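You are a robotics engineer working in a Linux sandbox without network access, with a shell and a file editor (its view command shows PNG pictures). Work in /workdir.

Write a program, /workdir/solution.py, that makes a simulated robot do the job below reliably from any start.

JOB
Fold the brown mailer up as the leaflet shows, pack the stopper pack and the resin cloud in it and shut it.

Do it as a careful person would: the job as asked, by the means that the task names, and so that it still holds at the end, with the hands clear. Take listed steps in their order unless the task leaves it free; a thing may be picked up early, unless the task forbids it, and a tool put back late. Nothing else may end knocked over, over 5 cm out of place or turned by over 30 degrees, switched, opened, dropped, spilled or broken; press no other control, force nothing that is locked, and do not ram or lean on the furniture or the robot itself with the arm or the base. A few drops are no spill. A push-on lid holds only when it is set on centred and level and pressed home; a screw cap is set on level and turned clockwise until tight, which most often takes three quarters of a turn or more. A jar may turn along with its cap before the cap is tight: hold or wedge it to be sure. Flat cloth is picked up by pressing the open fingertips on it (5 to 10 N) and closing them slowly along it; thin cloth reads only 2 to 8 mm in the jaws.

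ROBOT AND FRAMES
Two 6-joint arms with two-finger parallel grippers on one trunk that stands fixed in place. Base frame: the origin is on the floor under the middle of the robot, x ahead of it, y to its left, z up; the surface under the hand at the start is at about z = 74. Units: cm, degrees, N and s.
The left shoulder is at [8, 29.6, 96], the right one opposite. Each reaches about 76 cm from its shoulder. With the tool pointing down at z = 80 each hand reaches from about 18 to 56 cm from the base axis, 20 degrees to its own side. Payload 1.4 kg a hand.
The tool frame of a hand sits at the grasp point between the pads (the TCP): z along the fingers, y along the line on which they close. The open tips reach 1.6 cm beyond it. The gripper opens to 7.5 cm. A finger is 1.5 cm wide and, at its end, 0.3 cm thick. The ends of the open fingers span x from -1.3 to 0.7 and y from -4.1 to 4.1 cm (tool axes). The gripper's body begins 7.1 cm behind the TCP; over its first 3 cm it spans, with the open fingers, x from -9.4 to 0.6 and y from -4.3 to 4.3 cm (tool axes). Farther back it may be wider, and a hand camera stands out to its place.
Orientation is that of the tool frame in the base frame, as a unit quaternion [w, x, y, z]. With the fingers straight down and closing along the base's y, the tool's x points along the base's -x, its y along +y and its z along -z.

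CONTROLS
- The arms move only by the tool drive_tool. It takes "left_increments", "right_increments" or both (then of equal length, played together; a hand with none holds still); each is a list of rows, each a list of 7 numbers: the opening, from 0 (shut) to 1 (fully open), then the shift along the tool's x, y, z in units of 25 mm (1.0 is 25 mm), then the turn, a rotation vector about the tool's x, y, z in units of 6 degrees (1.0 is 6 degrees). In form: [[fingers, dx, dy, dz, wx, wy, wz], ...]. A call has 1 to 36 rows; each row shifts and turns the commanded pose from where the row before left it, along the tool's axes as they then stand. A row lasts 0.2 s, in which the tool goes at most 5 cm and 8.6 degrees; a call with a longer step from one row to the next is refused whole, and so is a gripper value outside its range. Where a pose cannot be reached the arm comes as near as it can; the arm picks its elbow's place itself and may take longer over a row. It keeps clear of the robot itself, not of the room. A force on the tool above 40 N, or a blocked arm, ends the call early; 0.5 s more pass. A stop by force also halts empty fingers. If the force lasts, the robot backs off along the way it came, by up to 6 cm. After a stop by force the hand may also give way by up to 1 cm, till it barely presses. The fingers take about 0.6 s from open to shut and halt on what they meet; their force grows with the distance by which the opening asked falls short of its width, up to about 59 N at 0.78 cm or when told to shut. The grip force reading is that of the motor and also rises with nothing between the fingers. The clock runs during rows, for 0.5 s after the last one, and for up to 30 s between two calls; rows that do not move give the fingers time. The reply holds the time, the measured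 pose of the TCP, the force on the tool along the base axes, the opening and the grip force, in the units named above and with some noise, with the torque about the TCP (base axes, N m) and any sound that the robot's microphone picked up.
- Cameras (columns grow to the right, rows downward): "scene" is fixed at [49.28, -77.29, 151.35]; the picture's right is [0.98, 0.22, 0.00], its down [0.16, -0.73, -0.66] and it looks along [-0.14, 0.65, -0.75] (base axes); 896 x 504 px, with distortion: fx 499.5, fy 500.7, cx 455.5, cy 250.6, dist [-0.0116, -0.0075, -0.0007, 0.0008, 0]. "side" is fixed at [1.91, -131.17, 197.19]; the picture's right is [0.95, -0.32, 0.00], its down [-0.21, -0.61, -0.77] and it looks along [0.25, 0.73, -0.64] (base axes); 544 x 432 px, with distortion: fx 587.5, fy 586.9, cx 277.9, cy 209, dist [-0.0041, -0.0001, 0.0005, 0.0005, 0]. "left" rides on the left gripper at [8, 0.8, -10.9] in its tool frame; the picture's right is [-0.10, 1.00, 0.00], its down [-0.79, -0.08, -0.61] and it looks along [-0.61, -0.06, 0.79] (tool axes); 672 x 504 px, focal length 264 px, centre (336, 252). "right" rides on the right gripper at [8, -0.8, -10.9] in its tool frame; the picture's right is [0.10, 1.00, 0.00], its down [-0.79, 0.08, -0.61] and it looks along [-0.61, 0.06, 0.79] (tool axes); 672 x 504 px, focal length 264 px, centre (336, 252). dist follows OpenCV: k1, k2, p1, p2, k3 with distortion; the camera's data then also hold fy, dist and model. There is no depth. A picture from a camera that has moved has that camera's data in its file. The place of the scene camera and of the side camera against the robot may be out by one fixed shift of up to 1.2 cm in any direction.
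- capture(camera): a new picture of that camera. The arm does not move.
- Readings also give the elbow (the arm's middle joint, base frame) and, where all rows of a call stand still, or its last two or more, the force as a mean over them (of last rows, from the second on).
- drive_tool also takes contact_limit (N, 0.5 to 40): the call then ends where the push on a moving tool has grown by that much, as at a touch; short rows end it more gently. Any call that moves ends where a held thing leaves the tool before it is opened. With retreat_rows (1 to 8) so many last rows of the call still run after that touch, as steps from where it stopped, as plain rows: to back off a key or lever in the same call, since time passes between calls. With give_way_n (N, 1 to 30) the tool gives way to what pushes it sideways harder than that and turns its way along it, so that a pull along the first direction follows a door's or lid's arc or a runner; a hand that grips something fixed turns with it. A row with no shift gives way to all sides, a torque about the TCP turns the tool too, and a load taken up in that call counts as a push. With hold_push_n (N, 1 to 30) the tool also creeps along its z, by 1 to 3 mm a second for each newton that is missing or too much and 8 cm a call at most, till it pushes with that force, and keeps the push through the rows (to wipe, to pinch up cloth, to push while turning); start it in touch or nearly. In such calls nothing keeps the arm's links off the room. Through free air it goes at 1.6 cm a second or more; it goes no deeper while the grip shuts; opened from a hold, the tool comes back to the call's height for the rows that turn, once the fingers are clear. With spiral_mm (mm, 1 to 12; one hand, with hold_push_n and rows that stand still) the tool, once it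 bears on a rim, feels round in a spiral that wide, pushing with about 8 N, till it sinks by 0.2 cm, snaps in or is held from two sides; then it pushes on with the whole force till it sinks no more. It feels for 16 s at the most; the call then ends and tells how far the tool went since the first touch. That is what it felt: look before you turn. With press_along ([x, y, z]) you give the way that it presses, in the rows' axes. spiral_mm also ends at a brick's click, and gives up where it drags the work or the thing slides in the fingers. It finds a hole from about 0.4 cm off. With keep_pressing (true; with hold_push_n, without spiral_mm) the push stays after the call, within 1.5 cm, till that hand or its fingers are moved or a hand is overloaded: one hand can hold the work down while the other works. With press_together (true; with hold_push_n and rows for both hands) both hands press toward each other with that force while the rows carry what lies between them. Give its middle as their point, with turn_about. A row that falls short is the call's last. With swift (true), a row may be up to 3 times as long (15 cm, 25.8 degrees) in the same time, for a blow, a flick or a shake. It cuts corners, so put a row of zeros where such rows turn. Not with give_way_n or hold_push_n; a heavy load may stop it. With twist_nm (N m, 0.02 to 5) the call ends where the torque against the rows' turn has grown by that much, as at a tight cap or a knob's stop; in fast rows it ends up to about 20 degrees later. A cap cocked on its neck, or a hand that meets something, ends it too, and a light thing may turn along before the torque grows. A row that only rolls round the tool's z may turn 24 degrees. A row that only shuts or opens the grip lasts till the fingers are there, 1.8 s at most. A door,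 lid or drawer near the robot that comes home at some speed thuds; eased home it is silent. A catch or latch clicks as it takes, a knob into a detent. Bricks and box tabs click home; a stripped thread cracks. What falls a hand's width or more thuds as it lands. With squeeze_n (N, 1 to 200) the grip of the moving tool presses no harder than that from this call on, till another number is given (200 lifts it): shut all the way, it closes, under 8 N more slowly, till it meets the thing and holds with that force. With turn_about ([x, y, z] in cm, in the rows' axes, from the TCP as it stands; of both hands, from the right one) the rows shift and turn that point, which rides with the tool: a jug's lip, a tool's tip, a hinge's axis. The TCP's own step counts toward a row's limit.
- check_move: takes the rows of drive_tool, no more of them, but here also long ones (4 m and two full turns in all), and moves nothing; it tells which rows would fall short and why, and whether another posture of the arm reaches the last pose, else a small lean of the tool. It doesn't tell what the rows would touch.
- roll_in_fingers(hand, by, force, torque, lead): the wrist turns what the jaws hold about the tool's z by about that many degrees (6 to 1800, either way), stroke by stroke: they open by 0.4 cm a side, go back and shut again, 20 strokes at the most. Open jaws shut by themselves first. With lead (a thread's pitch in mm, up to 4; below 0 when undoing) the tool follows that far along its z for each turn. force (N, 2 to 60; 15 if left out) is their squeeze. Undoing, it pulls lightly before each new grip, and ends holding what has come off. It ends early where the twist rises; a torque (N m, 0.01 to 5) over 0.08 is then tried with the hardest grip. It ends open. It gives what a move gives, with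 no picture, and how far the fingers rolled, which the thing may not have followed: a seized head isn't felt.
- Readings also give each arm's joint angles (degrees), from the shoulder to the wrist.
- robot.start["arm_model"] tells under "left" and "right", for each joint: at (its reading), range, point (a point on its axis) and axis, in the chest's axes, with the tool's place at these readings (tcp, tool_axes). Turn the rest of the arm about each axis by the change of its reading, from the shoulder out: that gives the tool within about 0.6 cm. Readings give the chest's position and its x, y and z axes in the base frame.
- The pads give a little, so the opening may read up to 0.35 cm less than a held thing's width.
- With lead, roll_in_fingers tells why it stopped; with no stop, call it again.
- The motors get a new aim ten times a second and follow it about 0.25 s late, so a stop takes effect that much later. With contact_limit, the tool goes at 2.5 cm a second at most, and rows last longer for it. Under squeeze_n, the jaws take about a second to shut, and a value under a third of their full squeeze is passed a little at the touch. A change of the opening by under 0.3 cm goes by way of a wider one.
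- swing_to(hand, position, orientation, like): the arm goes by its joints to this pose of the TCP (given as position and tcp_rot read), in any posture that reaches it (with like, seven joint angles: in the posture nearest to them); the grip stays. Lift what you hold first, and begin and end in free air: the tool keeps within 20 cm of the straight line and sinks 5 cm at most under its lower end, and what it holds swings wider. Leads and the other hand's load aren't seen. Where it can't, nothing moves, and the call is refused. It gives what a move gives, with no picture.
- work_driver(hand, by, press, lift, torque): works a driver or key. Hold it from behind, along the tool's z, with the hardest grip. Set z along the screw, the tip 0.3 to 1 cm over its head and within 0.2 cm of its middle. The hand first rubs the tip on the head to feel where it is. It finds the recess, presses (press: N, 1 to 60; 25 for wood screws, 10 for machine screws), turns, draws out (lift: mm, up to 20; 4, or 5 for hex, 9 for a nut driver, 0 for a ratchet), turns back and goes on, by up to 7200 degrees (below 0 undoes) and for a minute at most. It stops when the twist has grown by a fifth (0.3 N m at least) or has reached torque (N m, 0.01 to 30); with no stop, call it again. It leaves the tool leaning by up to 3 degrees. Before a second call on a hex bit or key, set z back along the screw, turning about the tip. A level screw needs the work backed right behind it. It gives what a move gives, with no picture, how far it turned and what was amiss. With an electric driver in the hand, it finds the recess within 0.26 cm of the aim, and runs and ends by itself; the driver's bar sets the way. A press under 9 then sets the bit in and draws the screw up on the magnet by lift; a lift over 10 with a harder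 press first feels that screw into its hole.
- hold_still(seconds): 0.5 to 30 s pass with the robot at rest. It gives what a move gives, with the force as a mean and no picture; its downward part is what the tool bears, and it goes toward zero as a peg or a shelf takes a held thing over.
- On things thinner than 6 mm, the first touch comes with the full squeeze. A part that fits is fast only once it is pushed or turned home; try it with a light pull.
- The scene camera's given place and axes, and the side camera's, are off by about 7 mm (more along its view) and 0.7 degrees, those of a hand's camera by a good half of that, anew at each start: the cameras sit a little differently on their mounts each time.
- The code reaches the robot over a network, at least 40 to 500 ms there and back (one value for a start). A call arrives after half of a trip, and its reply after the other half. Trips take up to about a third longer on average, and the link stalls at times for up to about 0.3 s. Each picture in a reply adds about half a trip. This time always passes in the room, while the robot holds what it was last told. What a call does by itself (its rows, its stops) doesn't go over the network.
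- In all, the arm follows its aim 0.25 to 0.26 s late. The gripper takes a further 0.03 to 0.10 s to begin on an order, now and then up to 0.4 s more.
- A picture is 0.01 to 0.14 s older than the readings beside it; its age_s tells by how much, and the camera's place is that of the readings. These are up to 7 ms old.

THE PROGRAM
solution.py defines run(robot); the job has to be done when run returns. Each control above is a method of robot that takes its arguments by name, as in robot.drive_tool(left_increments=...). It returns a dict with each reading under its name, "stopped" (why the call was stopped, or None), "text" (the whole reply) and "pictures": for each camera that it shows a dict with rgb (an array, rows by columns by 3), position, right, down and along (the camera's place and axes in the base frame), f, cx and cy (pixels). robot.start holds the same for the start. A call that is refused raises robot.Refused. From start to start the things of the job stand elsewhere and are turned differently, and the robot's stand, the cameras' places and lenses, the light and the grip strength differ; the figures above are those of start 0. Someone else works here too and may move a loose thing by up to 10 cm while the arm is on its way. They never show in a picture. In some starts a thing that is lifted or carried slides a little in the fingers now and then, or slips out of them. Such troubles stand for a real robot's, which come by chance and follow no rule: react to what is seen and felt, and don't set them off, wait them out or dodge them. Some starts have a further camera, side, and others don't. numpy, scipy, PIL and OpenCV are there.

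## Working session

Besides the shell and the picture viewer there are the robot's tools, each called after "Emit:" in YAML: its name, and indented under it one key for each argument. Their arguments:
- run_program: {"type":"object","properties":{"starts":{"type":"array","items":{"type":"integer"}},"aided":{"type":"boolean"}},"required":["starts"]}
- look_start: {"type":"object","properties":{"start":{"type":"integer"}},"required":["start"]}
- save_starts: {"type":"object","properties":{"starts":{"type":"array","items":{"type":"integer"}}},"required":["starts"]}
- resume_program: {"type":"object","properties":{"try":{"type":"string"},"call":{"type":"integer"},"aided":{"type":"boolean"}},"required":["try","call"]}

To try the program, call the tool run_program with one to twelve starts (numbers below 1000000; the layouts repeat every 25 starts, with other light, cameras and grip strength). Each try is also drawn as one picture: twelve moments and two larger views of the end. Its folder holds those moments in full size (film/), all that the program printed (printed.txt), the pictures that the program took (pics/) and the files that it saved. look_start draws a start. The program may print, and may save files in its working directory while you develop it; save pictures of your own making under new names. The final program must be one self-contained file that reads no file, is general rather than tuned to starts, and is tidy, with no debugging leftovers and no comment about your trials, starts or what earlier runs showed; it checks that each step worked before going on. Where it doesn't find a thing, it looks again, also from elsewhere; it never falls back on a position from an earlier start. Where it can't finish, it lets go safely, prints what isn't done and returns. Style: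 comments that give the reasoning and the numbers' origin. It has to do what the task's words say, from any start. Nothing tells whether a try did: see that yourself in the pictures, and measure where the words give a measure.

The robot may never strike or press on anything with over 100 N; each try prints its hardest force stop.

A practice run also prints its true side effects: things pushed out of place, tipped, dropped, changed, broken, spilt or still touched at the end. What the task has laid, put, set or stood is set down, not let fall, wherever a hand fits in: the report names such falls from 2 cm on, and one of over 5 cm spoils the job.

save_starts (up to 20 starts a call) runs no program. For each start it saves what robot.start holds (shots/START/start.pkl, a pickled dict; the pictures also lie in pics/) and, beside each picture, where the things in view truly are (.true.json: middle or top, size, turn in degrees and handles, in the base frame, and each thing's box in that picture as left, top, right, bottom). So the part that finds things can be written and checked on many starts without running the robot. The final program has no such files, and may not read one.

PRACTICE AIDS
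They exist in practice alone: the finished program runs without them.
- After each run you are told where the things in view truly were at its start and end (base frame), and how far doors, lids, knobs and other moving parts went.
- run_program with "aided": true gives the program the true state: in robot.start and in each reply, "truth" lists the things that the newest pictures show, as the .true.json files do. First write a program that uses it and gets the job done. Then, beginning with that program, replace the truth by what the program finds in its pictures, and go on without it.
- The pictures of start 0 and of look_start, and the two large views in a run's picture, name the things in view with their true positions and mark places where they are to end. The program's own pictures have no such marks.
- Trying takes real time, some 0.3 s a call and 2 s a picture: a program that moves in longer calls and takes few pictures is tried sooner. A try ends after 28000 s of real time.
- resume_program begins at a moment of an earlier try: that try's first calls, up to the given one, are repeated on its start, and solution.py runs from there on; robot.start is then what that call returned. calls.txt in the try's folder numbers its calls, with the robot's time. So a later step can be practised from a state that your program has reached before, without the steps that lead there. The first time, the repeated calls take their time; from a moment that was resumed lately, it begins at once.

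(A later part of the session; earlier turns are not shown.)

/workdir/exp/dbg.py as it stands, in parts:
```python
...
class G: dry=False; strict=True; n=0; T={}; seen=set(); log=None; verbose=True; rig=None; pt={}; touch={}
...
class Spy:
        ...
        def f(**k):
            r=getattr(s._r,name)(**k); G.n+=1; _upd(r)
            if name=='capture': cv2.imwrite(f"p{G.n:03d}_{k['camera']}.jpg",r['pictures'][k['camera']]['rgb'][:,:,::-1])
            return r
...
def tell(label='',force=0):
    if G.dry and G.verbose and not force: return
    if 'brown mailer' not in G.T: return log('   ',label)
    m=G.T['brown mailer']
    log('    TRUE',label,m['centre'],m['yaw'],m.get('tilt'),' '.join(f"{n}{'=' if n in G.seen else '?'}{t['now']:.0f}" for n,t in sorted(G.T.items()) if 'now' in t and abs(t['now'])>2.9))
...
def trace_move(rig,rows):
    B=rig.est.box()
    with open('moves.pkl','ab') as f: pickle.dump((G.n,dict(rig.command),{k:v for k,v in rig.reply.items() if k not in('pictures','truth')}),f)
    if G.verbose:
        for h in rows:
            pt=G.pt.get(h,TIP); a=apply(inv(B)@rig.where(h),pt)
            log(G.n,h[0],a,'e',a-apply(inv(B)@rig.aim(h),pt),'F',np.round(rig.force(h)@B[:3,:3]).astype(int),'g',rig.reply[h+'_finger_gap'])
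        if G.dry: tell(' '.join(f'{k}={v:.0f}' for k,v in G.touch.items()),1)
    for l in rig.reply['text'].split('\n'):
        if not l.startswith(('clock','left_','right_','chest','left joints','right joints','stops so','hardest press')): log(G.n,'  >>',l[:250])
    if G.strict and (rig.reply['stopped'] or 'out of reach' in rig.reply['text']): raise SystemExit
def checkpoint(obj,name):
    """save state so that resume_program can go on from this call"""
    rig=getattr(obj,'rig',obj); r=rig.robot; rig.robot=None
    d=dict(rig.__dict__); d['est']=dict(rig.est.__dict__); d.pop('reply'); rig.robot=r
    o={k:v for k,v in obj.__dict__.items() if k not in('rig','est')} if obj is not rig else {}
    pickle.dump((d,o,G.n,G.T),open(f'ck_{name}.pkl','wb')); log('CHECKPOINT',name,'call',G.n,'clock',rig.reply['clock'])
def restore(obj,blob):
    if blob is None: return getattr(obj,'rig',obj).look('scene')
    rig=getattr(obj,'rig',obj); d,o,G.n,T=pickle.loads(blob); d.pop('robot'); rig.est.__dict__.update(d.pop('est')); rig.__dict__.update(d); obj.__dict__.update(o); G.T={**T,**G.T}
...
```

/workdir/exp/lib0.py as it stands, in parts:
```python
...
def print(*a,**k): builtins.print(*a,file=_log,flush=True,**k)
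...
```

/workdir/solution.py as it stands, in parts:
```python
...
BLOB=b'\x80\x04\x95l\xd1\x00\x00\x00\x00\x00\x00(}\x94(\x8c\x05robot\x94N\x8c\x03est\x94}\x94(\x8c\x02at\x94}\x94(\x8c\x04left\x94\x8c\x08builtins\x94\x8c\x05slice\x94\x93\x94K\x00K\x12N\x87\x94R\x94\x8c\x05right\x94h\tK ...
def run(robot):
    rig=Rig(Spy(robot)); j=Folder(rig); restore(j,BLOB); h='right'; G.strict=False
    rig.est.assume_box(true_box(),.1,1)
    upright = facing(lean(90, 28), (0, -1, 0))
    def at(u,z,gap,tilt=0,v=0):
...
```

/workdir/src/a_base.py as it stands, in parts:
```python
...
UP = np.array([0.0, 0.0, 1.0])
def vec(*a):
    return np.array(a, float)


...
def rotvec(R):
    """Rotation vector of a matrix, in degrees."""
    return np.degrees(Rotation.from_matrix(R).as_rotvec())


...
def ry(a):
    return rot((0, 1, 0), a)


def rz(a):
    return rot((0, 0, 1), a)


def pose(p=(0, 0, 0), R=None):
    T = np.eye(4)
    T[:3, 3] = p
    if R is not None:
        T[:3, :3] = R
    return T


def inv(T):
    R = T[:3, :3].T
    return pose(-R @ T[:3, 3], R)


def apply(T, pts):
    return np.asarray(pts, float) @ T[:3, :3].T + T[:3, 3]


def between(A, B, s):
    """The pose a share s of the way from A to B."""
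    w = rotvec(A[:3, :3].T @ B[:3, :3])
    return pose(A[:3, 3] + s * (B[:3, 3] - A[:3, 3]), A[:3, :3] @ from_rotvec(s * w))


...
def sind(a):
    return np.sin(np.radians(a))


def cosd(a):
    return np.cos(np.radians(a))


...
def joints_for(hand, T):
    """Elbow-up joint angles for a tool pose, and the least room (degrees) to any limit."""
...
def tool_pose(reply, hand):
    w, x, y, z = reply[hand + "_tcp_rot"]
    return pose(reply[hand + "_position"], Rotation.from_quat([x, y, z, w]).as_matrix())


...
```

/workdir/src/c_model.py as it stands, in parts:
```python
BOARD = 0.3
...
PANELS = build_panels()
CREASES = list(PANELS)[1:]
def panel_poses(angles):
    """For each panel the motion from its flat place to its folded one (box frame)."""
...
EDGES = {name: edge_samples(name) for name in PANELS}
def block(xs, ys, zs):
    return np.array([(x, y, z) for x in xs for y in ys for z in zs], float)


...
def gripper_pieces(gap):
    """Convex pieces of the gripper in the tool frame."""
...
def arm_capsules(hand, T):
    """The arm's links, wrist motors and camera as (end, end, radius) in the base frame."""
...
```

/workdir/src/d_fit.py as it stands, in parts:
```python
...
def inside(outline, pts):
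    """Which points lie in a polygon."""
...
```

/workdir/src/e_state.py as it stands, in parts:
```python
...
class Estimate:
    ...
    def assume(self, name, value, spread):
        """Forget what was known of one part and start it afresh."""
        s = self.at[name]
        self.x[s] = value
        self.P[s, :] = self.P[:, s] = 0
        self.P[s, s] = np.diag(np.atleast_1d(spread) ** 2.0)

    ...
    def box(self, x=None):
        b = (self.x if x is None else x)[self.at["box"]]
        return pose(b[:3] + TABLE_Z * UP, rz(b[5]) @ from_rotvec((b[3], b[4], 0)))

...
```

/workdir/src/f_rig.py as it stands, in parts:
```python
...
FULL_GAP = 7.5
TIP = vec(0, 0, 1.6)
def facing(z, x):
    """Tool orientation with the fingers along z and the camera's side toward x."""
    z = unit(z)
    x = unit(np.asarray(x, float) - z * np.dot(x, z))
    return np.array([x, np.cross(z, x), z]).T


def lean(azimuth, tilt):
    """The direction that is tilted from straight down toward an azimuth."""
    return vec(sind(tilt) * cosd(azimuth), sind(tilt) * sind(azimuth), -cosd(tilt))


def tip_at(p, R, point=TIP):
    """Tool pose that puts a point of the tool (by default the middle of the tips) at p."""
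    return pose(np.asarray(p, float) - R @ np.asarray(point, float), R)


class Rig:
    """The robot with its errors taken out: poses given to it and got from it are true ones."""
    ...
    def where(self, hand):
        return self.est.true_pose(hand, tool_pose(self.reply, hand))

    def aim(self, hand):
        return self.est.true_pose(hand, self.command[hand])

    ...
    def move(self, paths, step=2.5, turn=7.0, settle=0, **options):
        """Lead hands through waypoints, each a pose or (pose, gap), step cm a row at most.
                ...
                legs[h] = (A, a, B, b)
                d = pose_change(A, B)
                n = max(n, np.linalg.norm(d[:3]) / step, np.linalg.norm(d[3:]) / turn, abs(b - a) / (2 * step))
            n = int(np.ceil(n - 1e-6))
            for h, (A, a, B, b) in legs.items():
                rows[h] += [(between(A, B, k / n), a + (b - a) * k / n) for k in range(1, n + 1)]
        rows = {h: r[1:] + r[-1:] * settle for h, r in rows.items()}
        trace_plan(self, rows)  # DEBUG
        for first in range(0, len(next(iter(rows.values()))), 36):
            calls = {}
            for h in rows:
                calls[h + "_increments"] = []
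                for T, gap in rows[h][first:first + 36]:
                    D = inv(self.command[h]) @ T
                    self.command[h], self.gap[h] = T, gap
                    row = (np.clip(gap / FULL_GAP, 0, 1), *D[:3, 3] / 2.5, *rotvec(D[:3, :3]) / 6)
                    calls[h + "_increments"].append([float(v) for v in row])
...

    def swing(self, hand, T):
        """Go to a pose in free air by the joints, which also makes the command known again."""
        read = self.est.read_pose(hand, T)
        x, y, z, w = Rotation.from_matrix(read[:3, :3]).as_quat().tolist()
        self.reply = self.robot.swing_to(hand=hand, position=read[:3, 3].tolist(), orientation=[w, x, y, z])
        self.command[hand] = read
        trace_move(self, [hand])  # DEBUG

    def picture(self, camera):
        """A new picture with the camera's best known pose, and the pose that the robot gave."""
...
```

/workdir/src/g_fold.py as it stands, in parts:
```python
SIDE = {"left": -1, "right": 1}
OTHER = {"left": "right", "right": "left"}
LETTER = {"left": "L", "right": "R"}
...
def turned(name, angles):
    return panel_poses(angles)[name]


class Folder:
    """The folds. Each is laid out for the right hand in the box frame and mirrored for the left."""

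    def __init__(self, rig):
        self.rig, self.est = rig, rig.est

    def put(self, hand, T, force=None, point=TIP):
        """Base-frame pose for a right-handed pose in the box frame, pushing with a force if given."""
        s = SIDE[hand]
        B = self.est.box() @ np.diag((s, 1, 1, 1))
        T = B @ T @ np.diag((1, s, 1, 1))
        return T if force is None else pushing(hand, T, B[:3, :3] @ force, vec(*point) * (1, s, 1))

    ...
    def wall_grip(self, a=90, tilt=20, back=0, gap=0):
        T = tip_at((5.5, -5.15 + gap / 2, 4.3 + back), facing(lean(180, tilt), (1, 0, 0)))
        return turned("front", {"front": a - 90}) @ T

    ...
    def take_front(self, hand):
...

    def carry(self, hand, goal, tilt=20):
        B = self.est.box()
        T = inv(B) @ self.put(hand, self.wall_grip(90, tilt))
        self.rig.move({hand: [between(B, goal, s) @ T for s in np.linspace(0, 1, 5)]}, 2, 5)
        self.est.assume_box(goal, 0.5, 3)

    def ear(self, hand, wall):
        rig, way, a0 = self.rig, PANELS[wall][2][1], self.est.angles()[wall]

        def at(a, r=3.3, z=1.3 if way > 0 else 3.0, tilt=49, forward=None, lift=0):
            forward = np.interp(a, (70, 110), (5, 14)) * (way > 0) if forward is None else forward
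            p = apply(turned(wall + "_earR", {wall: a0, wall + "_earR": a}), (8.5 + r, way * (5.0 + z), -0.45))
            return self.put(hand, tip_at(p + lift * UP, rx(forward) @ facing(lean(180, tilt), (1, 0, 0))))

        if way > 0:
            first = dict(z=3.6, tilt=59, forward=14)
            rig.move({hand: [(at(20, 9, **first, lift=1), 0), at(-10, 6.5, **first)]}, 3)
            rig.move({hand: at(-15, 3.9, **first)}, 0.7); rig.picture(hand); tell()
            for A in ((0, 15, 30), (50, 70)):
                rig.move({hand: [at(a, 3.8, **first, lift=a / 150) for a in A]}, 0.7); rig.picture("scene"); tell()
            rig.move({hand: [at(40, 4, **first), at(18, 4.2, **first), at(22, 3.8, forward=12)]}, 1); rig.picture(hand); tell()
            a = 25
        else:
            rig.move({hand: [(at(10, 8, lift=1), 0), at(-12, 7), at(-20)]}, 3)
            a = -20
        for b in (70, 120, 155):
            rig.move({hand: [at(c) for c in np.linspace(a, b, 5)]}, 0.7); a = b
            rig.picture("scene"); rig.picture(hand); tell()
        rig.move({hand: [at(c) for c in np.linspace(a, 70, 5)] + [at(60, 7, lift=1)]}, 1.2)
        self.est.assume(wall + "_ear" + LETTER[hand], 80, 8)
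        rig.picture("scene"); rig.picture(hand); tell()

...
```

```bash
cd /workdir && ./lg runs/037_start15 | head -24; ./lg runs/035_start15 | sed -n '14,45p'; ls runs/037_start15/*.jpg | head -30 | xargs -n1 basename | tr '\n' ' '
```

```text
151 r [14.69 7.75 3.4 ] e [-0.11 0.24 0.2 ] F [2 -4 3] g 0.0
152 r [12.14 7.43 3.29] e [0.03 0.05 0.07] F [2 -2 3] g 0.0 | [43.7, 5.6, 74.2] -106.0 0 back=79 front=90
154 r [12.27 4.71 3.72] e [0.18 0.24 -0.28] F [-1 3 -5] g 0.0 | [43.5, 5.7, 74.2] -106.0 0 back?90 backER=10 front=90
156 r [10.91 3.2 4.3 ] e [0.55 0.68 -0.36] F [4 5 -4] g 0.0 | [43.1, 6.5, 74.3] -104.0 2 back?90 backER=14 front=94
158 r [12.04 5.22 1.93] e [-0.2 0.7 0.48] F [4 -1 1] g 0.0 | [43.3, 6.1, 74.2] -105.0 0 back=86 backER=11 front=91
160 r [10.49 3.77 2.02] e [0.3 1.24 0.18] F [8 5 3] g 0.0 | [43.1, 6.9, 74.1] -102.0 0 back=86 backER=29 front=93
163 r [7.34 3.46 2.6 ] e [-0.03 1.18 0.7 ] F [8 -2 7] g 0.0 | [43.6, 7.7, 74.1] -99.0 0 back=79 backER=74 front=94 wingR=48
166 r [5.81 3.83 1.87] e [0.05 0.35 0.21] F [6 -3 4] g 0.0 | [43.5, 7.2, 74.1] -102.0 0 back=69 backER=129 front=93 wingR=30
169 r [12.68 -0.27 3.35] e [0.16 0.01 -0.06] F [-3 3 -3] g 0.0 | [43.6, 6.2, 74.4] -105.0 1 back=70 backER=67 front=91 wingR=30
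172 r [11.19 -6.94 3.17] e [-0.21 -0.1 0.17] F [1 0 4] g 0.0
173 r [10.42 -2.72 2.93] e [0.23 -0.47 -0.07] F [4 -4 0] g 0.0 | [44.3, 6.0, 74.3] -105.0 1 back=71 backER=67 front=89 frontER=49 wingR=30
176 r [7.79 -1.91 2.89] e [0.42 0.08 -0.11] F [4 -3 1] g 0.0 | [44.3, 6.0, 74.3] -105.0 1 back=71 backER=67 front=89 frontER=103 wingR=30
179 r [6.04 -2.91 3.02] e [0.27 0.31 0.02] F [1 2 1] g 0.0 | [44.1, 6.0, 74.3] -105.0 1 back=71 backER=67 front=89 frontER=141 wingR=30
182 r [12.64 0.77 3.94] e [0.12 0.16 -0.06] F [-1 -1 -3] g 0.0 | [44.1, 6.0, 74.3] -105.0 1 back=71 backER=67 front=89 frontER=74 wingR=30
CHECKPOINT e2 call 184 clock 302.6
185 r [25.56 0.81 2. ] e [0.05 0.31 0.13] F [0 -1 -2] g 0.0
186 l [-6.48 -4.85 4.65] e [-0.43 0.3 -0.02] F [2 -4 7] g 0.27
187 r [21.08 0.65 0.89] e [0.07 0.15 0.02] F [1 -1 1] g 0.0
188 r [20.88 0.71 1.5 ] e [0.24 0.21 -0.19] F [2 0 -3] g 0.0
188 l [-5.62 -5.04 4.34] e [-0.12 0.11 0.04] F [-4 5 2] g 0.25
189 r [17.58 0.77 6.3 ] e [0.42 0.27 -0.4 ] F [0 4 -4] g 0.0 | [43.7, 5.6, 74.2] -105.0 0 back=71 backER=67 front=88 frontER=74 innerR=14 outerR=19 topR=24 wingR=30
191 r [14.85 0.85 5.58] e [0.05 0.36 0.09] F [0 -2 4] g 6.53 | [43.7, 5.6, 74.2] -105.0 0 back=71 backER=67 front=88 frontER=74 innerR=10 outerR=12 topR=93 wingR=30
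193 r [11.63 0.72 4.71] e [0.87 0.22 -0.7 ] F [8 -2 4] g 6.55 | [43.7, 5.9, 74.2] -105.0 0 back=71 backER=67 front=89 frontER=74 innerR=3 outerR=8 topR=107 wingR=30
195 r [6.52 0.79 5.24] e [0.56 0.29 0. ] F [6 -2 3] g 5.4 | [43.7, 6.0, 74.2] -104.0 0 back=71 backER=87 front=90 frontER=90 innerR=7 outerR=12 topR=135 wingR=30
121 l [-3.1 -5.06 4.37] e [0.1 0.07 0.07] F [-3 0 2] g 0.25
122 r [19.08 -2.83 1.58] e [0.08 0.17 0.18] F [0 -1 3] g 0.0
123 r [19.16 -3.24 -0.32] e [-0.34 1.36 1.04] F [-1 -6 13] g 0.0
124 l [-5.59 -6.35 10.03] e [-0.09 -0.14 -0.21] F [0 0 -2] g 2.96
125 l [-17.14 1.98 9.96] e [-0.14 -0.02 -0.04] F [1 -5 -1] g 2.96
126 fit left 273 284 back=25 backEL=-2 front=84 frontEL=-2 | [43.1, 10.7, 74.2] -64.0 0 back?26 front=84
CHECKPOINT f call 126 clock 215.8
127 l [-14.43 8.77 5.03] e [-0.23 0.06 0.05] F [-1 -1 2] g 4.54
128 fit left 209 221 back=25 backEL=-1 front=83 frontEL=-2 | [43.1, 10.7, 74.2] -64.0 0 back=26 front?84
129 l [-10.86 7.89 2.65] e [-0.22 -0.13 -0.01] F [0 2 0] g 4.54 | [43.1, 10.7, 74.2] -64.0 0 back=26 front?84
131 l [-10.72 7.9 2.69] e [-0.08 -0.11 0.03] F [0 4 1] g 0.21 | [43.3, 10.9, 74.3] -64.0 1 back=25 backEL=26 front?84 wingL=17
133 l [-11.09 4.75 3.62] e [-0.19 -0.13 -0.17] F [2 3 -3] g 0.21 | [43.0, 10.8, 74.3] -63.0 1 back=93 front?84
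135 l [-11.09 3.45 3.39] e [-0.21 -0.12 -0.06] F [2 2 2] g 0.21 | [43.0, 10.8, 74.3] -63.0 1 back=118 backEL=-7 front?84
137 l [-11.02 2.58 2.86] e [-0.16 -0.02 0.05] F [-6 2 5] g 0.21 | [43.0, 10.8, 74.3] -63.0 1 back?118 backEL=-10 backER=-5 front?84 wingL=-5
140 l [-11.05 5.61 3.58] e [-0.16 -0.06 -0.19] F [-2 -6 2] g 0.21
141 l [-16.13 5.6 5.44] e [-0.24 -0.19 -0.33] F [1 -1 -3] g 3.0 | [43.2, 10.8, 74.2] -64.0 0 back?80 front?84
CHECKPOINT b call 142 clock 256.7
143 l [-17.13 0.02 9.81] e [-0.13 0.02 -0.19] F [0 4 -1] g 3.0
144 l [-8.74 -6.3 9.12] e [-0.24 -0.08 -0.11] F [-3 -2 2] g 3.51
145 fit left 208 229 back=79 backEL=-1 front=83 frontEL=-2 | [43.2, 10.8, 74.2] -64.0 0 back?80 front=84
146 l [-5.66 -5.19 4.28] e [-0.16 -0.04 -0.02] F [-2 -3 1] g 0.25
147 r [25.06 -20.27 11.76] e [0.13 0.38 -0.03] F [1 5 0] g 0.0
148 l [-2.69 -1.86 4.39] e [-0. 0.03 0.09] F [-3 -3 3] g 0.25
149 r [17.51 -3.84 6.61] e [0.13 0.13 -0.07] F [0 -1 2] g 0.0
150 fit right 222 242 back=79 backEL=-1 front=90 frontEL=-2 | [43.7, 5.6, 74.2] -105.0 0 back=79 front=90
CHECKPOINT c call 150 clock 269.7
151 r [11.79 -6.89 2.72] e [0.03 -0.05 0.06] F [5 -3 4] g 0.0
152 r [11.54 -3.65 2.72] e [0.1 -0.64 0.06] F [4 -6 2] g 0.0 | [44.3, 5.7, 74.2] -105.0 0 back=78 front=89 frontER=32
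154 r [9.27 -1.86 2.54] e [0.38 -0.06 -0.12] F [5 -4 2] g 0.0 | [44.3, 5.7, 74.2] -105.0 0 back=78 front=89 frontER=88
156 r [7.53 -2.11 2.61] e [0.33 0.13 -0.05] F [3 -1 2] g 0.0 | [44.0, 5.8, 74.2] -105.0 0 back=78 front=89 frontER=121
158 r [6.38 -3.07 2.58] e [0.25 0.14 -0.08] F [4 1 1] g 0.0 | [44.0, 5.8, 74.2] -105.0 0 back=78 front=90 frontER=150
161 r [14.55 -0.85 2.62] e [-0.07 0.26 -0.03] F [-2 2 -2] g 0.0 | [44.0, 5.8, 74.2] -105.0 0 back=78 front=90 frontER=87
p153_right.jpg p155_scene.jpg p157_scene.jpg p159_right.jpg p161_scene.jpg p162_right.jpg p164_scene.jpg p165_right.jpg p167_scene.jpg p168_right.jpg p170_scene.jpg p171_right.jpg p174_scene.jpg p175_right.jpg p177_scene.jpg p178_right.jpg p180_scene.jpg p181_right.jpg p183_scene.jpg p184_right.jpg p190_scene.jpg p192_scene.jpg p194_scene.jpg p196_scene.jpg p198_scene.jpg p200_scene.jpg p202_scene.jpg p204_right.jpg p206_scene.jpg p207_right.jpg 
```

```bash
cd /workdir
python3 - <<'E'
import re
s=open('sim').read()
s=s.replace("r[:]=np.minimum(r,a+O.get('rev',14)); r[s.lock]=90;","s.peak=np.maximum(s.peak,a); r[:]=np.minimum(r,a+np.where(s.peak>30,4,10)); M.jnt_stiffness[JID]=np.where(s.lock,2,MYLD/np.radians(np.maximum(10,.45*s.peak+5.5))); r[s.lock]=90;")
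s=s.replace("def bodyT(n)","JID=[M.joint(n).id for n in CREASES]; MYLD=np.array([.0125*LEN[n.rstrip('LR')] for n in CREASES])\ndef bodyT(n)")
s=s.replace(" M.jnt_stiffness[[M.joint(CREASES[j]).id for j in i]]*=8;","")
open('sim','w').write(s)
s=open('src/g_fold.py').read()
i=s.index("    def ear(self"); s=s[:i]
s+='''    def front_ear(self, hand):
        rig = self.rig

        def at(a, r=3.3, lift=0):
            p = apply(turned("front_earR", {"front": 90, "front_earR": a}), (8.5 + r, -8.0, -0.45))
            return self.put(hand, tip_at(p + lift * UP, facing(lean(180, 43), (1, 0, 0))))

        rig.move({hand: [(at(10, 8, 1), 0), at(-12, 7), at(-20)]}, 3)
        rig.move({hand: [at(a) for a in np.linspace(-20, 155, 13)]}, 0.7, settle=20)
        rig.picture("scene"); rig.picture(hand); tell()
        rig.move({hand: [at(a) for a in np.linspace(155, 70, 5)] + [at(60, 7, 1)]}, 1.2)
        self.est.assume("front_ear" + LETTER[hand], 84, 8)
        rig.picture(hand); tell()

    def flap(self, hand, name, spot, R, follow, end, hold):
        """Clamp a flap, turn it by the wrist, and push it on with the finger that is behind it."""
        rig = self.rig
        angles = self.est.angles()
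        own = name.replace("R", LETTER[hand])

        def at(a, gap, back=0):
            p = apply(turned(name, {**angles, name: a}), (*spot, 0))
            point = TIP + (0, -np.sign(R[2, 1]) * gap / 2, back)
            G.pt[hand] = point * (1, SIDE[hand], 1)  # DEBUG
            wrist = np.interp(a, (0, 50, end), (0, *follow))
            return self.put(hand, tip_at(p, turned(name, {**angles, name: wrist})[:3, :3] @ R, point))

        a0 = angles[own]
        rig.move({hand: [(at(a0, BOARD, 5), 4)]}, 3)
        rig.move({hand: [at(a0, BOARD), (None, 0)]}, 1)
        rig.picture(hand); tell()
        rig.move({hand: [at(a, BOARD) for a in np.linspace(a0, 50, 5)]}, 1, 5)
        rig.picture(hand); tell()
        for A in ([(at(55, 0.7), 0.7), (at(65, 1.4), 1.4), (at(80, 2.2), 2.2), (at(95, 3), 3)], [at(a, 3) for a in np.linspace(95, end, 5)]):
            rig.move({hand: A}, 0.5, 5)
            rig.picture("scene"); rig.picture(hand); tell()
        rig.robot.hold_still(seconds=hold)
        rig.move({hand: [at(a, 3) for a in np.linspace(end, 75, 5)] + [at(70, 3, 5)]}, 1.2)
        self.est.assume(own, 0.6 * (end - 10), 8)
        rig.picture("scene"); rig.picture(hand); tell()
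        G.pt = {}  # DEBUG

    def back_ear(self, hand):
        self.flap(hand, "back_earR", (11.5, 8.5), facing((-cosd(33), -sind(33), 0), (0, -1, 0)), (45, 60), 155, 4)

    def wing(self, hand):
        self.flap(hand, "wingR", (11.2, 16.0), facing((-cosd(40), -sind(40), 0), (0, -1, 0)), (45, 60), 150, 4)

    def tuck(self, hand, end=150):
        self.flap(hand, "tuck", (2, 25.0), facing((-sind(40), -cosd(40), 0), (1, 0, 0)), (50, 70), end, 4)

    def side_grip(self, z=3.2, v=-1.5, tilt=28, roll=0):
        return tip_at((8.5, v, z), ry(roll) @ facing(lean(90, tilt), (0, -1, 0)))

    def take_side(self, hand, **k):
        self.rig.move({hand: (self.put(hand, self.side_grip(9, **k)), 3.5)}, 4)
        self.rig.move({hand: [self.put(hand, self.side_grip(**k)), (None, 0)]}, 1.5)

    def side_wall(self, hand):
        rig, holder = self.rig, OTHER[hand]
        upright = facing(lean(90, 28), (0, -1, 0))
        foot = vec(8.84, 0, 0.15)

        def way(a):
            return vec(cosd(a), 0, sind(a))

        def at(total, tilt=45, gap=None, shift=(0, 0, 0)):
            """The inner fingertip lies on the inner wall, 1.6 cm from its end."""
            outer, top = min(total, 90), min(total, np.interp(total, (230, 260), (180, 165)))
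            end = foot + 6.3 * way(outer) + 0.67 * way(top) + 6.2 * way(total)
            p = end - 1.6 * way(max(total, 45)) + 0.15 * way(max(total, 45) - 90) + shift
            if gap is None:
                gap = min((9.05 - p[0]) / cosd(tilt), FULL_GAP)
            point = TIP + (0, -gap / 2 * np.sign(upright[0, 1]), 0)
            G.pt[hand] = point * (1, SIDE[hand], 1)  # DEBUG
            return self.put(hand, tip_at(p, ry(tilt) @ upright, point)), gap

        grip = rig.aim(holder)
        pivot = self.est.box() @ pose((-8.84 * SIDE[hand], 0, 0))
        rig.move({hand: [at(8, 45, 0, (-2, -1, 7)), at(9, 45, 0, (4.5, 0, 1.5))]}, 3)
        rig.move({holder: pivot @ pose(R=ry(-7 * SIDE[hand])) @ inv(pivot) @ grip}, 1, 3)
        rig.move({hand: [at(9, 45, 0, (3, 0, 0)), at(9, 45, 0, (-0.3, 0, 0))]}, 0.7)
        rig.picture(hand); tell()
        rig.move({hand: at(16, 45, 0), holder: grip}, 0.5, 3)
        for path in ([at(a, 45, 0) for a in (25, 35, 45)], [at(55, 45, 0), at(67, 45, 3), at(78, 45, 6), at(90, 45, FULL_GAP)],
                     [at(a, 45, FULL_GAP) for a in (110, 130, 150)], [at(170, 40), at(190, 25)], [at(205, 13), at(225, 4)],
                     [at(240, 0), at(255, 0)]):
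            rig.move({hand: path}, 0.8)
            rig.picture(hand); tell()
        G.pt = {}  # DEBUG

    def latch(self, hand):
        rig = self.rig
        rig.move({hand: [(self.put(hand, self.side_grip(2.0, 0, roll=-3)), 1.1), (None, 0)]}, 0.5, settle=4, squeeze_n=22)
        rig.picture(hand); tell()
        for z in (1.4, 0.9, 0.4, 0):
            rig.move({hand: self.put(hand, self.side_grip(z, 0, roll=-5))}, 0.3); tell()
            if "click" in rig.reply["text"]:
                break
        rig.move({hand: [self.put(hand, self.side_grip(1.6, 0)), (None, 3), self.put(hand, self.side_grip(9, -1))]}, 1.5, squeeze_n=200)
        rig.picture("scene"); rig.picture(hand); tell()
'''
s=s.replace('''    def carry(self, hand, goal, tilt=20):
        B = self.est.box()
        T = inv(B) @ self.put(hand, self.wall_grip(90, tilt))''','''    def carry(self, hand, goal):
        B = self.est.box()
        T = inv(B) @ self.rig.aim(hand)''')
open('src/g_fold.py','w').write(s)
s=open('src/f_rig.py').read()
i=s.index("        for first in range(0, len("); k=s.index("    def swing")
s=s[:i]+'''        done, total = 0, len(next(iter(rows.values())))
        while done < total:
            calls = {}
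            for h in rows:
                calls[h + "_increments"] = []
                for T, gap in rows[h][done:done + 36]:
                    D = inv(self.command[h]) @ T
                    shift, turn = D[:3, 3], rotvec(D[:3, :3])
                    # After a stop the first step can be longer than a row may be.
                    share = 1 / max(1, np.linalg.norm(shift) / 4.9, np.linalg.norm(turn) / 8.5)
                    self.command[h], self.gap[h] = between(self.command[h], T, share), gap
                    row = (np.clip(gap / FULL_GAP, 0, 1), *share * shift / 2.5, *share * turn / 6)
                    calls[h + "_increments"].append([float(v) for v in row])
            self.reply = self.robot.drive_tool(**calls, **options)
            trace_move(self, rows)  # DEBUG
            text = self.reply["text"]
            if not self.reply["stopped"] and "out of reach" not in text:
                done += 36
                continue
            # The robot then takes up its command from where the hand has got to.
            last = re.search(r"row (\\d+)", text)
            done = min(done + (int(last[1]) if last else 36), total)
            for h in rows:
                self.command[h], self.gap[h] = rows[h][done - 1]
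                if h + " hand" in text:
                    self.command[h] = tool_pose(self.reply, h)
            # Card that gives way between the fingers is taken for a lost load; that is no reason to stop.
            if "left the tool" not in text:
                return False
        return True

'''+s[k:]
open('src/f_rig.py','w').write(s)
s=open('exp/dbg.py').read()
s=s.replace("if G.strict and (rig.reply['stopped'] or","if G.strict and 'left the tool' not in rig.reply['text'] and (rig.reply['stopped'] or")
open('exp/dbg.py','w').write(s)
E
cat > exp/e2.py <<'E'
def run(robot):
    rig=Rig(Spy(robot)); j=Folder(rig); restore(j,BLOB)
    j.take_front('left'); j.carry('left',pose((43,3,74),rz(-105)))
    j.back_ear('right'); j.front_ear('right'); j.side_wall('right'); j.latch('right'); checkpoint(j,'r')
E
./mk exp/e2.py; ./sim x=43 y=8 yaw=-80 ang=back:80,front:84 | grep -v '^[0-9]* [lr] ' | sed 's/  */ /g; s/_ear/E/g' | cut -c1-170
```

```text
 TRUE [43.0, 8.0, 74.1] -80 0 back=80 front=84
 TRUE Lf-0:front=15 Lf-1:front=12 Lf+0:front=18 Lf+1:front=9 [43.1, 7.9, 74.2] -80 0 back=80 front=90
 TRUE Lf-0:front=15 Lf-1:front=12 Lf+0:front=19 Lf+1:front=17 [43.3, 3.2, 74.1] -104 0 back=79 front=90
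 TRUE Lf-0:front=14 Lf-1:front=12 Lf+0:front=18 Lf+1:front=14 [43.2, 3.1, 74.2] -105 0 back=79 front=90
 TRUE Lf-0:front=18 Lf-1:front=11 Lf+0:front=152 Lf+1:front=127 Rf-2:wingR=13 Rf-0:backER=20 Rf+0:backER=15 Rf-3:wingR=8 Rf+3:wingR=9 Rf+2:wingR=11 [43.2, 3.2, 74.2] -105
 TRUE Lf-0:front=16 Lf-1:front=13 Lf+0:front=19 Lf+1:front=12 Rf-2:wingR=12 Rf-3:wingR=20 Rf+2:wingR=15 Rf+3:wingR=11 Rf-0:backER=16 Rf+0:backER=15 [43.3, 3.3, 74.1] -104
 TRUE Lf-0:front=17 Lf-1:front=13 Lf+0:front=21 Lf+1:front=11 Rf-3:wingR=7 Rf+2:wingR=7 Rf+3:wingR=1 Rf-0:backER=3 Rf-2:wingR=3 [43.5, 3.4, 74.1] -103 0 back=80 backER=63
 TRUE Lf-0:front=13 Lf-1:front=13 Lf+0:front=27 Lf+1:front=9 Rf-2:wingR=4 Rf-3:wingR=2 Rf-0:backER=3 [43.7, 3.6, 74.1] -102 0 back=70 backER=125 front=90 lid=5 wingR=99
 TRUE Lf-0:front=16 Lf-1:front=13 Lf+0:front=24 Lf+1:front=11 Rf-2:wingR=3 Rf-0:backER=3 Rf-3:wingR=3 [43.4, 3.3, 74.2] -104 0 back=74 backER=71 front=90 wingR=55
 TRUE Lf-0:front=15 Lf-1:front=12 Lf+0:front=18 Lf+1:front=14 [43.4, 3.2, 74.2] -104 0 back=73 backER=71 front=90 wingR=55
 TRUE Lf-0:front=18 Lf-1:front=13 Lf+0:front=22 Lf+1:front=14 Rf-0:frontER=3 Rf+0:frontER=4 [43.3, 3.2, 74.1] -105 0 back=73 backER=70 front=89 frontER=151 wingR=55
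 TRUE Lf-0:front=20 Lf-1:front=11 Lf+0:front=16 Lf+1:front=13 Rf+0:frontER=2 [43.2, 3.2, 74.1] -105 0 back=73 backER=70 front=89 frontER=151 wingR=55
 TRUE Lf-0:front=19 Lf-1:front=12 Lf+0:front=18 Lf+1:front=14 Rf+0:frontER=2 [43.3, 3.2, 74.2] -105 0 back=73 backER=70 front=89 frontER=88 wingR=54
 TRUE Lf-0:front=15 Lf-1:front=12 Lf+0:front=18 Lf+1:front=13 [43.4, 3.1, 74.2] -105 0 back=72 backER=70 front=89 frontER=88 wingR=54
 TRUE Lf-0:front=15 Lf-1:front=12 Lf+0:front=19 Lf+1:front=13 [43.4, 3.1, 75.3] -105 6 back=72 backER=70 front=89 frontER=88 outerL=4 wingR=54
 TRUE Lf-0:front=15 Lf-1:front=12 Lf+0:front=19 Lf+1:front=15 Rf+1:innerR=2 [43.4, 3.2, 75.2] -105 6 back=72 backER=70 front=89 frontER=88 outerL=4 wingR=54
 TRUE Lf-0:front=15 Lf-1:front=13 Lf+0:front=20 Lf+1:front=11 Rf+1:innerR=2 Rf+0:innerR=6 [43.5, 3.4, 74.1] -104 0 back=72 backER=70 front=90 frontER=88 innerR=6 outerR=9
 TRUE Lf-0:front=14 Lf-1:front=12 Lf+0:front=19 Lf+1:front=14 Rf+0:innerR=3 [43.4, 3.3, 74.1] -104 0 back=72 backER=70 front=90 frontER=88 innerR=6 outerR=38 topR=7 wingR
 TRUE Lf-0:front=14 Lf-1:front=12 Lf+0:front=18 Lf+1:front=14 Rf+0:innerR=2 [43.4, 3.3, 74.1] -104 0 back=71 backER=87 front=90 frontER=89 innerR=5 outerR=85 topR=6 wingR
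 TRUE Lf-0:front=14 Lf-1:front=12 Lf+0:front=19 Lf+1:front=10 Rf+0:innerR=3 [43.4, 3.3, 74.1] -104 0 back=71 backER=90 front=90 frontER=90 innerR=9 outerR=90 topR=49 wing
 TRUE Lf-0:front=14 Lf-1:front=12 Lf+0:front=19 Lf+1:front=13 Rf+0:innerR=3 Rf-0:outerR=15 [43.4, 3.3, 74.1] -104 0 back=71 backER=91 front=90 frontER=90 innerR=10 outerR
 TRUE Lf-0:front=14 Lf-1:front=12 Lf+0:front=19 Lf+1:front=10 Rf-0:outerR=5 Rf+0:innerR=4 [43.4, 3.3, 74.1] -104 0 back=71 backER=89 front=90 frontER=89 innerR=43 outerR=
 TRUE Lf-0:front=14 Lf-1:front=12 Lf+0:front=19 Lf+1:front=10 Rf-0:outerR=4 Rf+0:innerR=4 Rf-2:wingR=1 Rf-3:wingR=1 Rf-1:outerR=7 [43.4, 3.3, 74.1] -104 0 back=71 backER=
 TRUE Lf-0:front=14 Lf-1:front=13 Lf+0:front=19 Lf+1:front=11 Rf-0:outerR=1 Rf-1:outerR=15 Rf+0:innerR=20 Rf-2:outerR=16 Rf-2:wingR=1 Rf-3:wingR=1 [43.4, 3.3, 74.2] -104 
25 >> sound: click
 TRUE Lf-0:front=14 Lf-1:front=12 Lf+0:front=19 Lf+1:front=10 Rf-2:wingR=1 Rf-3:wingR=1 Rf-1:outerR=12 Rf-2:outerR=15 Rf+0:innerR=20 [43.4, 3.3, 74.1] -104 0 back=70 back
 TRUE Lf-0:front=14 Lf-1:front=13 Lf+0:front=19 Lf+1:front=10 Rf-2:wingR=1 Rf-3:wingR=1 Rf-1:outerR=12 Rf-2:outerR=15 Rf+0:innerR=19 [43.4, 3.3, 74.1] -104 0 back=70 back
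!! close 28 1.2
 TRUE Lf-0:front=14 Lf-1:front=13 Lf+0:front=19 Lf+1:front=10 Rf-2:wingR=0 Rf-3:wingR=0 Rf-1:outerR=17 Rf-2:outerR=15 Rf+0:innerR=18 [43.4, 3.3, 74.1] -104 0 back=70 back
!! close 29 0.9
 TRUE Lf-0:front=14 Lf-1:front=12 Lf+0:front=19 Lf+1:front=10 Rf-2:wingR=0 Rf-3:wingR=0 Rf-1:outerR=19 Rf-2:outerR=12 Rf+0:innerR=17 [43.4, 3.3, 74.1] -104 0 back=70 back
 TRUE Lf-0:front=14 Lf-1:front=13 Lf+0:front=19 Lf+1:front=14 Rf-1:outerR=21 Rf-2:outerR=15 Rf+0:innerR=21 Rf-2:wingR=0 Rf-3:wingR=0 Rf+1:innerR=10 Rf-0:outerR=2 Rf+2:inn
CHECKPOINT r call 30 clock 73.3
sim 73 s in 40
```

```bash
cd /workdir && cat >> dev.py <<'E'
from scipy.spatial import ConvexHull
import functools,itertools
def _pp(n):
    ol=PANELS[n][3]; g=np.array([(x,y,.15) for x in np.arange(ol[:,0].min(),ol[:,0].max(),.9) for y in np.arange(ol[:,1].min(),ol[:,1].max(),.9)])
    return np.vstack([g[inside(ol,g)],EDGES[n][0],np.c_[ol,np.full(len(ol),.15)]])
PP={n:_pp(n) for n in PANELS}
@functools.lru_cache(None)
def hulls(gap):
    P=gripper_pieces(gap); P=[block((-9.4,.6),(-4.3,4.3),(-10,-7.1)),P[1],block((6.8,10),(-2.2,2.2),(-13.4,-10.2)),block((-1.5,7),(-.8,.8),(-12.6,-11))]+P[2:]
    names=['palm','motor','cam','rod']+[f'f{s}{i}' for s in '-+' for i in range(4)]
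    return [(n,p,np.unique(ConvexHull(p).equations.round(5),axis=0)) for n,p in zip(names,P)]
def cloud(angles):
    ps=panel_poses(angles); return np.vstack([apply(ps[n],PP[n]) for n in PANELS]),np.concatenate([[n]*len(PP[n]) for n in PANELS])
def clear(T,gap,cl,work=(),B=None,hand='right'):
    "least clearance of the tool (box frame) to panels / table; fingers may touch panels in work"
    P,own=cl; Q=apply(inv(T),P); w=np.isin(own,work); best=(9,'')
    for n,V,E in hulls(gap):
        d=(Q@E[:,:3].T+E[:,3]).max(1)-.15
        if n[-1]=='0': continue
        if n[0]=='f': d=np.where(w,9,d)
        i=d.argmin(); best=min(best,(d[i],n+':'+own[i]),(apply(T,V)[:,2].min(),n+':table'))
    if B is not None:
        W=apply(B,P)
        for k,(a,b,r) in enumerate(arm_capsules(hand,B@T)[2:5]):
            t=np.clip((W-a)@(b-a)/((b-a)@(b-a)),0,1); d=np.linalg.norm(W-a-t[:,None]*(b-a),axis=1)-r; i=d.argmin(); best=min(best,(d[i],f'arm{k}:'+own[i]))
    return round(best[0],1),best[1]
E
cat > t.py <<'E'
from dev import *
B=pose((43,3,74),rz(-105))
for a in (-12,15,45,90,130,155):
    ang=dict(back=83,front=90,back_earR=a); cl=cloud(ang); p=apply(turned('back_earR',ang),(11.9,7.0,-.4)); out=[]
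    for turn,tilt,roll in itertools.product(range(0,min(a+30,91),15),range(35,66,10),range(-15,46,15)):
        R=facing(lean(180-turn,tilt),lean(-turn,90))@rz(-roll); T=tip_at(p,R)
        room=joints_for('right',B@T)[1]
        if room>5: out.append((*clear(T,0,cl,('back_earR','outerR','floor'),B),turn,tilt,roll,round(room)))
    print(a,*[' '.join(map(str,o))+' |' for o in sorted(out)[::-1][:5]])
E
python3 t.py
```

```text
-12 1.2 f-3:wingR 15 55 45 40 | 1.1 f-2:wingR 0 55 45 26 | 0.3 f-2:wingR 15 45 45 43 | 0.3 f-2:wingR 0 45 45 24 | 0.2 f-2:wingR 15 55 30 42 |
15 1.7 cam:table 30 55 45 33 | 1.7 cam:table 15 55 45 36 | 1.7 cam:table 0 55 45 27 | 1.5 f-3:wingR 30 45 45 40 | 1.3 f-2:wingR 15 45 45 43 |
45 2.1 f-3:wingR 45 35 45 50 | 2.0 f-3:wingR 30 45 30 40 | 1.9 f+3:front_earR 15 45 45 41 | 1.9 f+3:front 30 45 45 38 | 1.9 cam:table 15 55 45 34 |
90 2.0 f-2:wingR 30 35 30 52 | 1.7 f-2:wingR 15 45 30 44 | 1.6 f+3:front_earR 0 55 45 35 | 1.5 f-2:wingR 15 45 15 46 | 1.5 f+3:front 30 35 45 50 |
130 1.5 palm:front_earR 30 35 30 58 | 1.5 f-2:wingR 30 35 45 56 | 1.1 f-2:wingR 15 45 45 46 | 1.0 palm:wingR 15 45 30 49 | 1.0 palm:wingR 15 45 15 51 |
155 1.4 f+2:front 45 35 45 62 | 1.2 f-2:wingR 30 45 30 51 | 1.1 palm:front 30 45 45 49 | 0.9 f-2:wingR 30 35 30 62 | 0.9 f-2:tuck 30 45 15 52 |
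```

```bash
cd /workdir && cat > t.py <<'E'
from dev import *
Bs={y:pose((43,3,74),rz(y)) for y in (-105,-90,-75)}
for a in (-5,20,50,90,150):
    ang=dict(back=83,front=90,back_earR=a); cl=cloud(ang); p=apply(turned('back_earR',ang),(12.1,7.0,-.45)); out=[]
    high=cl[0][(cl[1]=='back_earR')&(cl[0][:,2]>3.5)]
    for turn,tilt,roll in itertools.product(range(-15,91,15),range(25,66,10),range(-180,180,15)):
        R=facing(lean(180-turn,tilt),lean(-turn,90))@rz(-roll); T=tip_at(p,R)
        rooms=[round(joints_for('right',B@T)[1]) for B in Bs.values()]
        if max(rooms)<5: continue
        Q=apply(inv(T),high)
        if min((Q@E[:,:3].T+E[:,3]).max(1).min() for n,V,E in hulls(0))<.2: continue
        out.append((*clear(T,0,cl,('back_earR','outerR','floor'),Bs[-105 if rooms[0]>5 else -75]),turn,tilt,roll,rooms))
    print(a,*[' '.join(map(str,o))+' |' for o in sorted(out)[::-1][:7]])
E
python3 t.py
```

```text
-5 2.3 f-1:topR -15 55 -90 [33, 3, -49] | 2.2 palm:wingR 0 55 -60 [39, 34, -9] | 2.2 f+1:topR -15 55 -75 [34, 5, -46] | 2.1 f+3:wingR -15 55 -60 [34, 9, -42] | 1.9 f-1:topR 0 55 -75 [39, 34, -13] | 1.8 f-3:innerR 45 55 -90 [31, 47, 49] | 1.7 palm:table -15 65 -90 [23, -6, -62] |
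20 2.1 f-3:innerR 0 55 -90 [38, 34, -6] | 2.0 f-3:topR 45 55 -90 [28, 45, 49] | 2.0 f-3:innerR 60 55 -90 [22, 35, 47] | 2.0 f-3:innerR 30 55 -90 [38, 48, 39] | 2.0 f-3:innerR 15 55 -75 [49, 39, 34] | 2.0 f-3:innerR 15 55 -90 [48, 39, 33] | 2.0 f-3:innerR -15 55 -90 [34, 12, -40] |
50 2.1 f-3:topR 30 55 -90 [35, 49, 40] | 2.1 f-3:innerR 15 55 -90 [45, 39, 34] | 2.1 f+3:wingR 0 55 -90 [39, 34, 6] | 2.0 palm:wingR 15 45 -105 [48, 48, 42] | 2.0 f-3:innerR 30 55 -75 [35, 50, 40] | 2.0 f-3:innerR 30 45 -105 [34, 51, 49] | 1.9 palm:wingR 30 35 -120 [21, 38, 55] |
90 2.2 f-3:topR 30 55 -90 [35, 50, 41] | 2.0 f-2:front_earR 45 25 -135 [-16, 3, 20] | 1.9 f-3:innerR 30 45 -105 [31, 48, 50] | 1.9 f+2:front_earR 45 55 -75 [30, 41, 53] | 1.8 f-2:front_earR 45 25 -120 [0, 19, 35] | 1.7 f-2:front_earR 45 25 -150 [-32, -13, 5] | 1.7 f-2:front_earR 30 35 -120 [17, 35, 52] |
150 1.4 f-2:front 60 25 -120 [-20, -2, 15] | 1.4 f+2:front 60 25 60 [70, 67, 52] | 1.3 f-2:front 90 25 -90 [-24, -5, 12] | 1.3 f-2:front 75 25 -105 [-21, -3, 14] | 1.3 f+2:front 90 25 90 [54, 63, 54] | 1.3 f+2:front 75 25 75 [64, 68, 53] | 1.2 palm:front_earR 30 45 30 [50, 57, 50] |
```

```bash
cd /workdir && cat > t.py <<'E'
from dev import *
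B=pose((43,3,74),rz(-100))
for a in (125,150):
    ang=dict(back=81,front=90,back_earR=a); cl=cloud(ang); p=apply(turned('back_earR',ang),(11.9,6.7,-.45)); out=[]
    for turn,tilt,roll in itertools.product(range(10,71,10),range(35,71,5),range(-120,-29,15)):
        R=facing(lean(180-turn,tilt),lean(-turn,90))@rz(-roll); T=tip_at(p,R)
        room=round(joints_for('right',B@T)[1])
        if room>5: out.append((*clear(T,0,cl,('back_earR','outerR','floor'),B),turn,tilt,roll,room))
    print(a,*[' '.join(map(str,o))+' |' for o in sorted(out)[::-1][:9]])
E
python3 t.py
```

```text
125 1.6 f+3:wingR 30 60 -90 31 | 1.3 palm:front_earR 30 50 -105 33 | 1.2 f-2:innerR 30 65 -90 20 | 1.2 f-2:innerR 20 65 -90 31 | 1.1 palm:outerR 40 65 -75 16 | 1.1 palm:front_earR 40 35 -120 10 | 1.1 f-3:topR 20 55 -105 42 | 1.1 f+2:wingR 30 55 -90 42 | 1.1 f+2:wingR 30 45 -105 34 |
150 1.1 palm:front_earR 40 65 -90 16 | 1.1 palm:front_earR 40 60 -90 26 | 0.9 palm:wingR 40 35 -120 9 | 0.9 f+2:wingR 40 55 -90 37 | 0.8 palm:front_earR 50 35 -105 14 | 0.8 f+1:back 30 65 -90 23 | 0.8 f+1:back 30 55 -105 31 | 0.7 palm:front_earR 40 45 -105 24 | 0.7 f+2:wingR 30 60 -90 33 |
```

```bash
cd /workdir && python3 - <<'E'
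s=open('src/g_fold.py').read()
i=s.index("    def front_ear(self"); k=s.index("    def flap(self")
s=s[:i]+'''    def push_flap(self, hand, name, spot, attitude, end=155, hold=4):
        rig, angles = self.rig, self.est.angles()
        own = name.replace("R", LETTER[hand])

        def at(a, back=0):
            p = apply(turned(name, {**angles, name: a}), (*spot, -0.45))
            return self.put(hand, tip_at(p, attitude(a), TIP + back * UP))

        a0 = angles[own] - 28
        rig.move({hand: [(at(a0, 5), 0), at(a0)]}, 3)
        for A in ((a0, 30), (30, 90), (90, end)):
            rig.move({hand: [at(a) for a in np.linspace(*A, 5)]}, 0.7)
            rig.picture("scene"); rig.picture(hand); tell()
        rig.robot.hold_still(seconds=hold)
        rig.move({hand: [at(a) for a in np.linspace(end, 65, 5)] + [at(65, 5)]}, 1.2)
        self.est.assume(own, 0.6 * (end - 15), 8)
        rig.picture("scene"); rig.picture(hand); tell()

    def front_ear(self, hand):
        self.push_flap(hand, "front_earR", (11.8, -8.0), lambda a: inward(0, 43))

    def back_ear(self, hand):
        self.push_flap(hand, "back_earR", (11.8, 6.8), lambda a: inward(np.interp(a, (0, 150), (20, 38)), 58, 90))

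    def wing(self, hand):
        self.push_flap(hand, "wingR", (11.0, 15.0), lambda a: inward(np.interp(a, (0, 150), (20, 50)), 58, 90))

'''+s[k:]
i=s.index("    def back_ear(self, hand):\n        self.flap"); k=s.index("    def tuck(")
s=s[:i]+s[k:]
s=s.replace('''class Folder:''','''def inward(turn, tilt, roll=0):
    """The right tool tilted toward the box, its tail turned and its camera rolled toward the front."""
    return facing(lean(180 - turn, tilt), lean(-turn, 90)) @ rz(roll)


class Folder:''')
open('src/g_fold.py','w').write(s)
E
cat > sm <<'E'
#!/bin/bash
# compact local sim; H=L hides contacts of that hand's fingers
./sim "$@" | grep -v '^[0-9]* [lr] ' | sed "s/${H:-X}f[-+][012]:[a-zA-Z_]*=[0-9]*//g; s/  */ /g; s/_ear/E/g; s/TRUE//; s/, 7[45]\.[0-9]\]/]/" | uniq | cut -c1-190
E
chmod +x sm
cat > exp/e2.py <<'E'
def run(robot):
    rig=Rig(Spy(robot)); j=Folder(rig); restore(j,BLOB)
    j.take_front('left'); j.carry('left',pose((43,3,74),rz(-105)))
    j.back_ear('right')
E
./mk exp/e2.py; H=L ./sm x=43 y=8 yaw=-80 ang=back:80,front:84
cat > exp/e1.py <<'E'
def run(robot):
    rig=Rig(Spy(robot)); j=Folder(rig); restore(j,BLOB)
    j.back_ear('right'); j.front_ear('right'); checkpoint(j,'e'); j.side_wall('right'); checkpoint(j,'s'); j.latch('right'); checkpoint(j,'r')
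E
./mk exp/e1.py runs/035_start15/ck_c.pkl; ./dry
```

```text
  [43.0, 8.0] -80 0 back=80 front=84
  [43.1, 7.9] -80 0 back=80 front=90
  [43.3, 3.2] -104 0 back=79 front=90
  Rf+0:backER=1 Rf+1:backER=1 [43.2, 3.1] -105 0 back=79 front=90
  Rf+1:backER=2 Rf+0:backER=2 [42.9, 3.1] -105 1 back=88 backER=19 front=91
  Rf+0:backER=3 [43.0, 3.1] -105 0 back=83 backER=79 front=90
  Rf+0:backER=4 [43.2, 3.3] -104 0 back=80 backER=141 front=90
  Rf+0:backER=3 [43.2, 3.2] -104 0 back=79 backER=80 front=90
sim 26 s in 7
!! close 175 1.2
!! close 176 0.8
!! close 177 0.5
dry ok 56 s 178 calls
```

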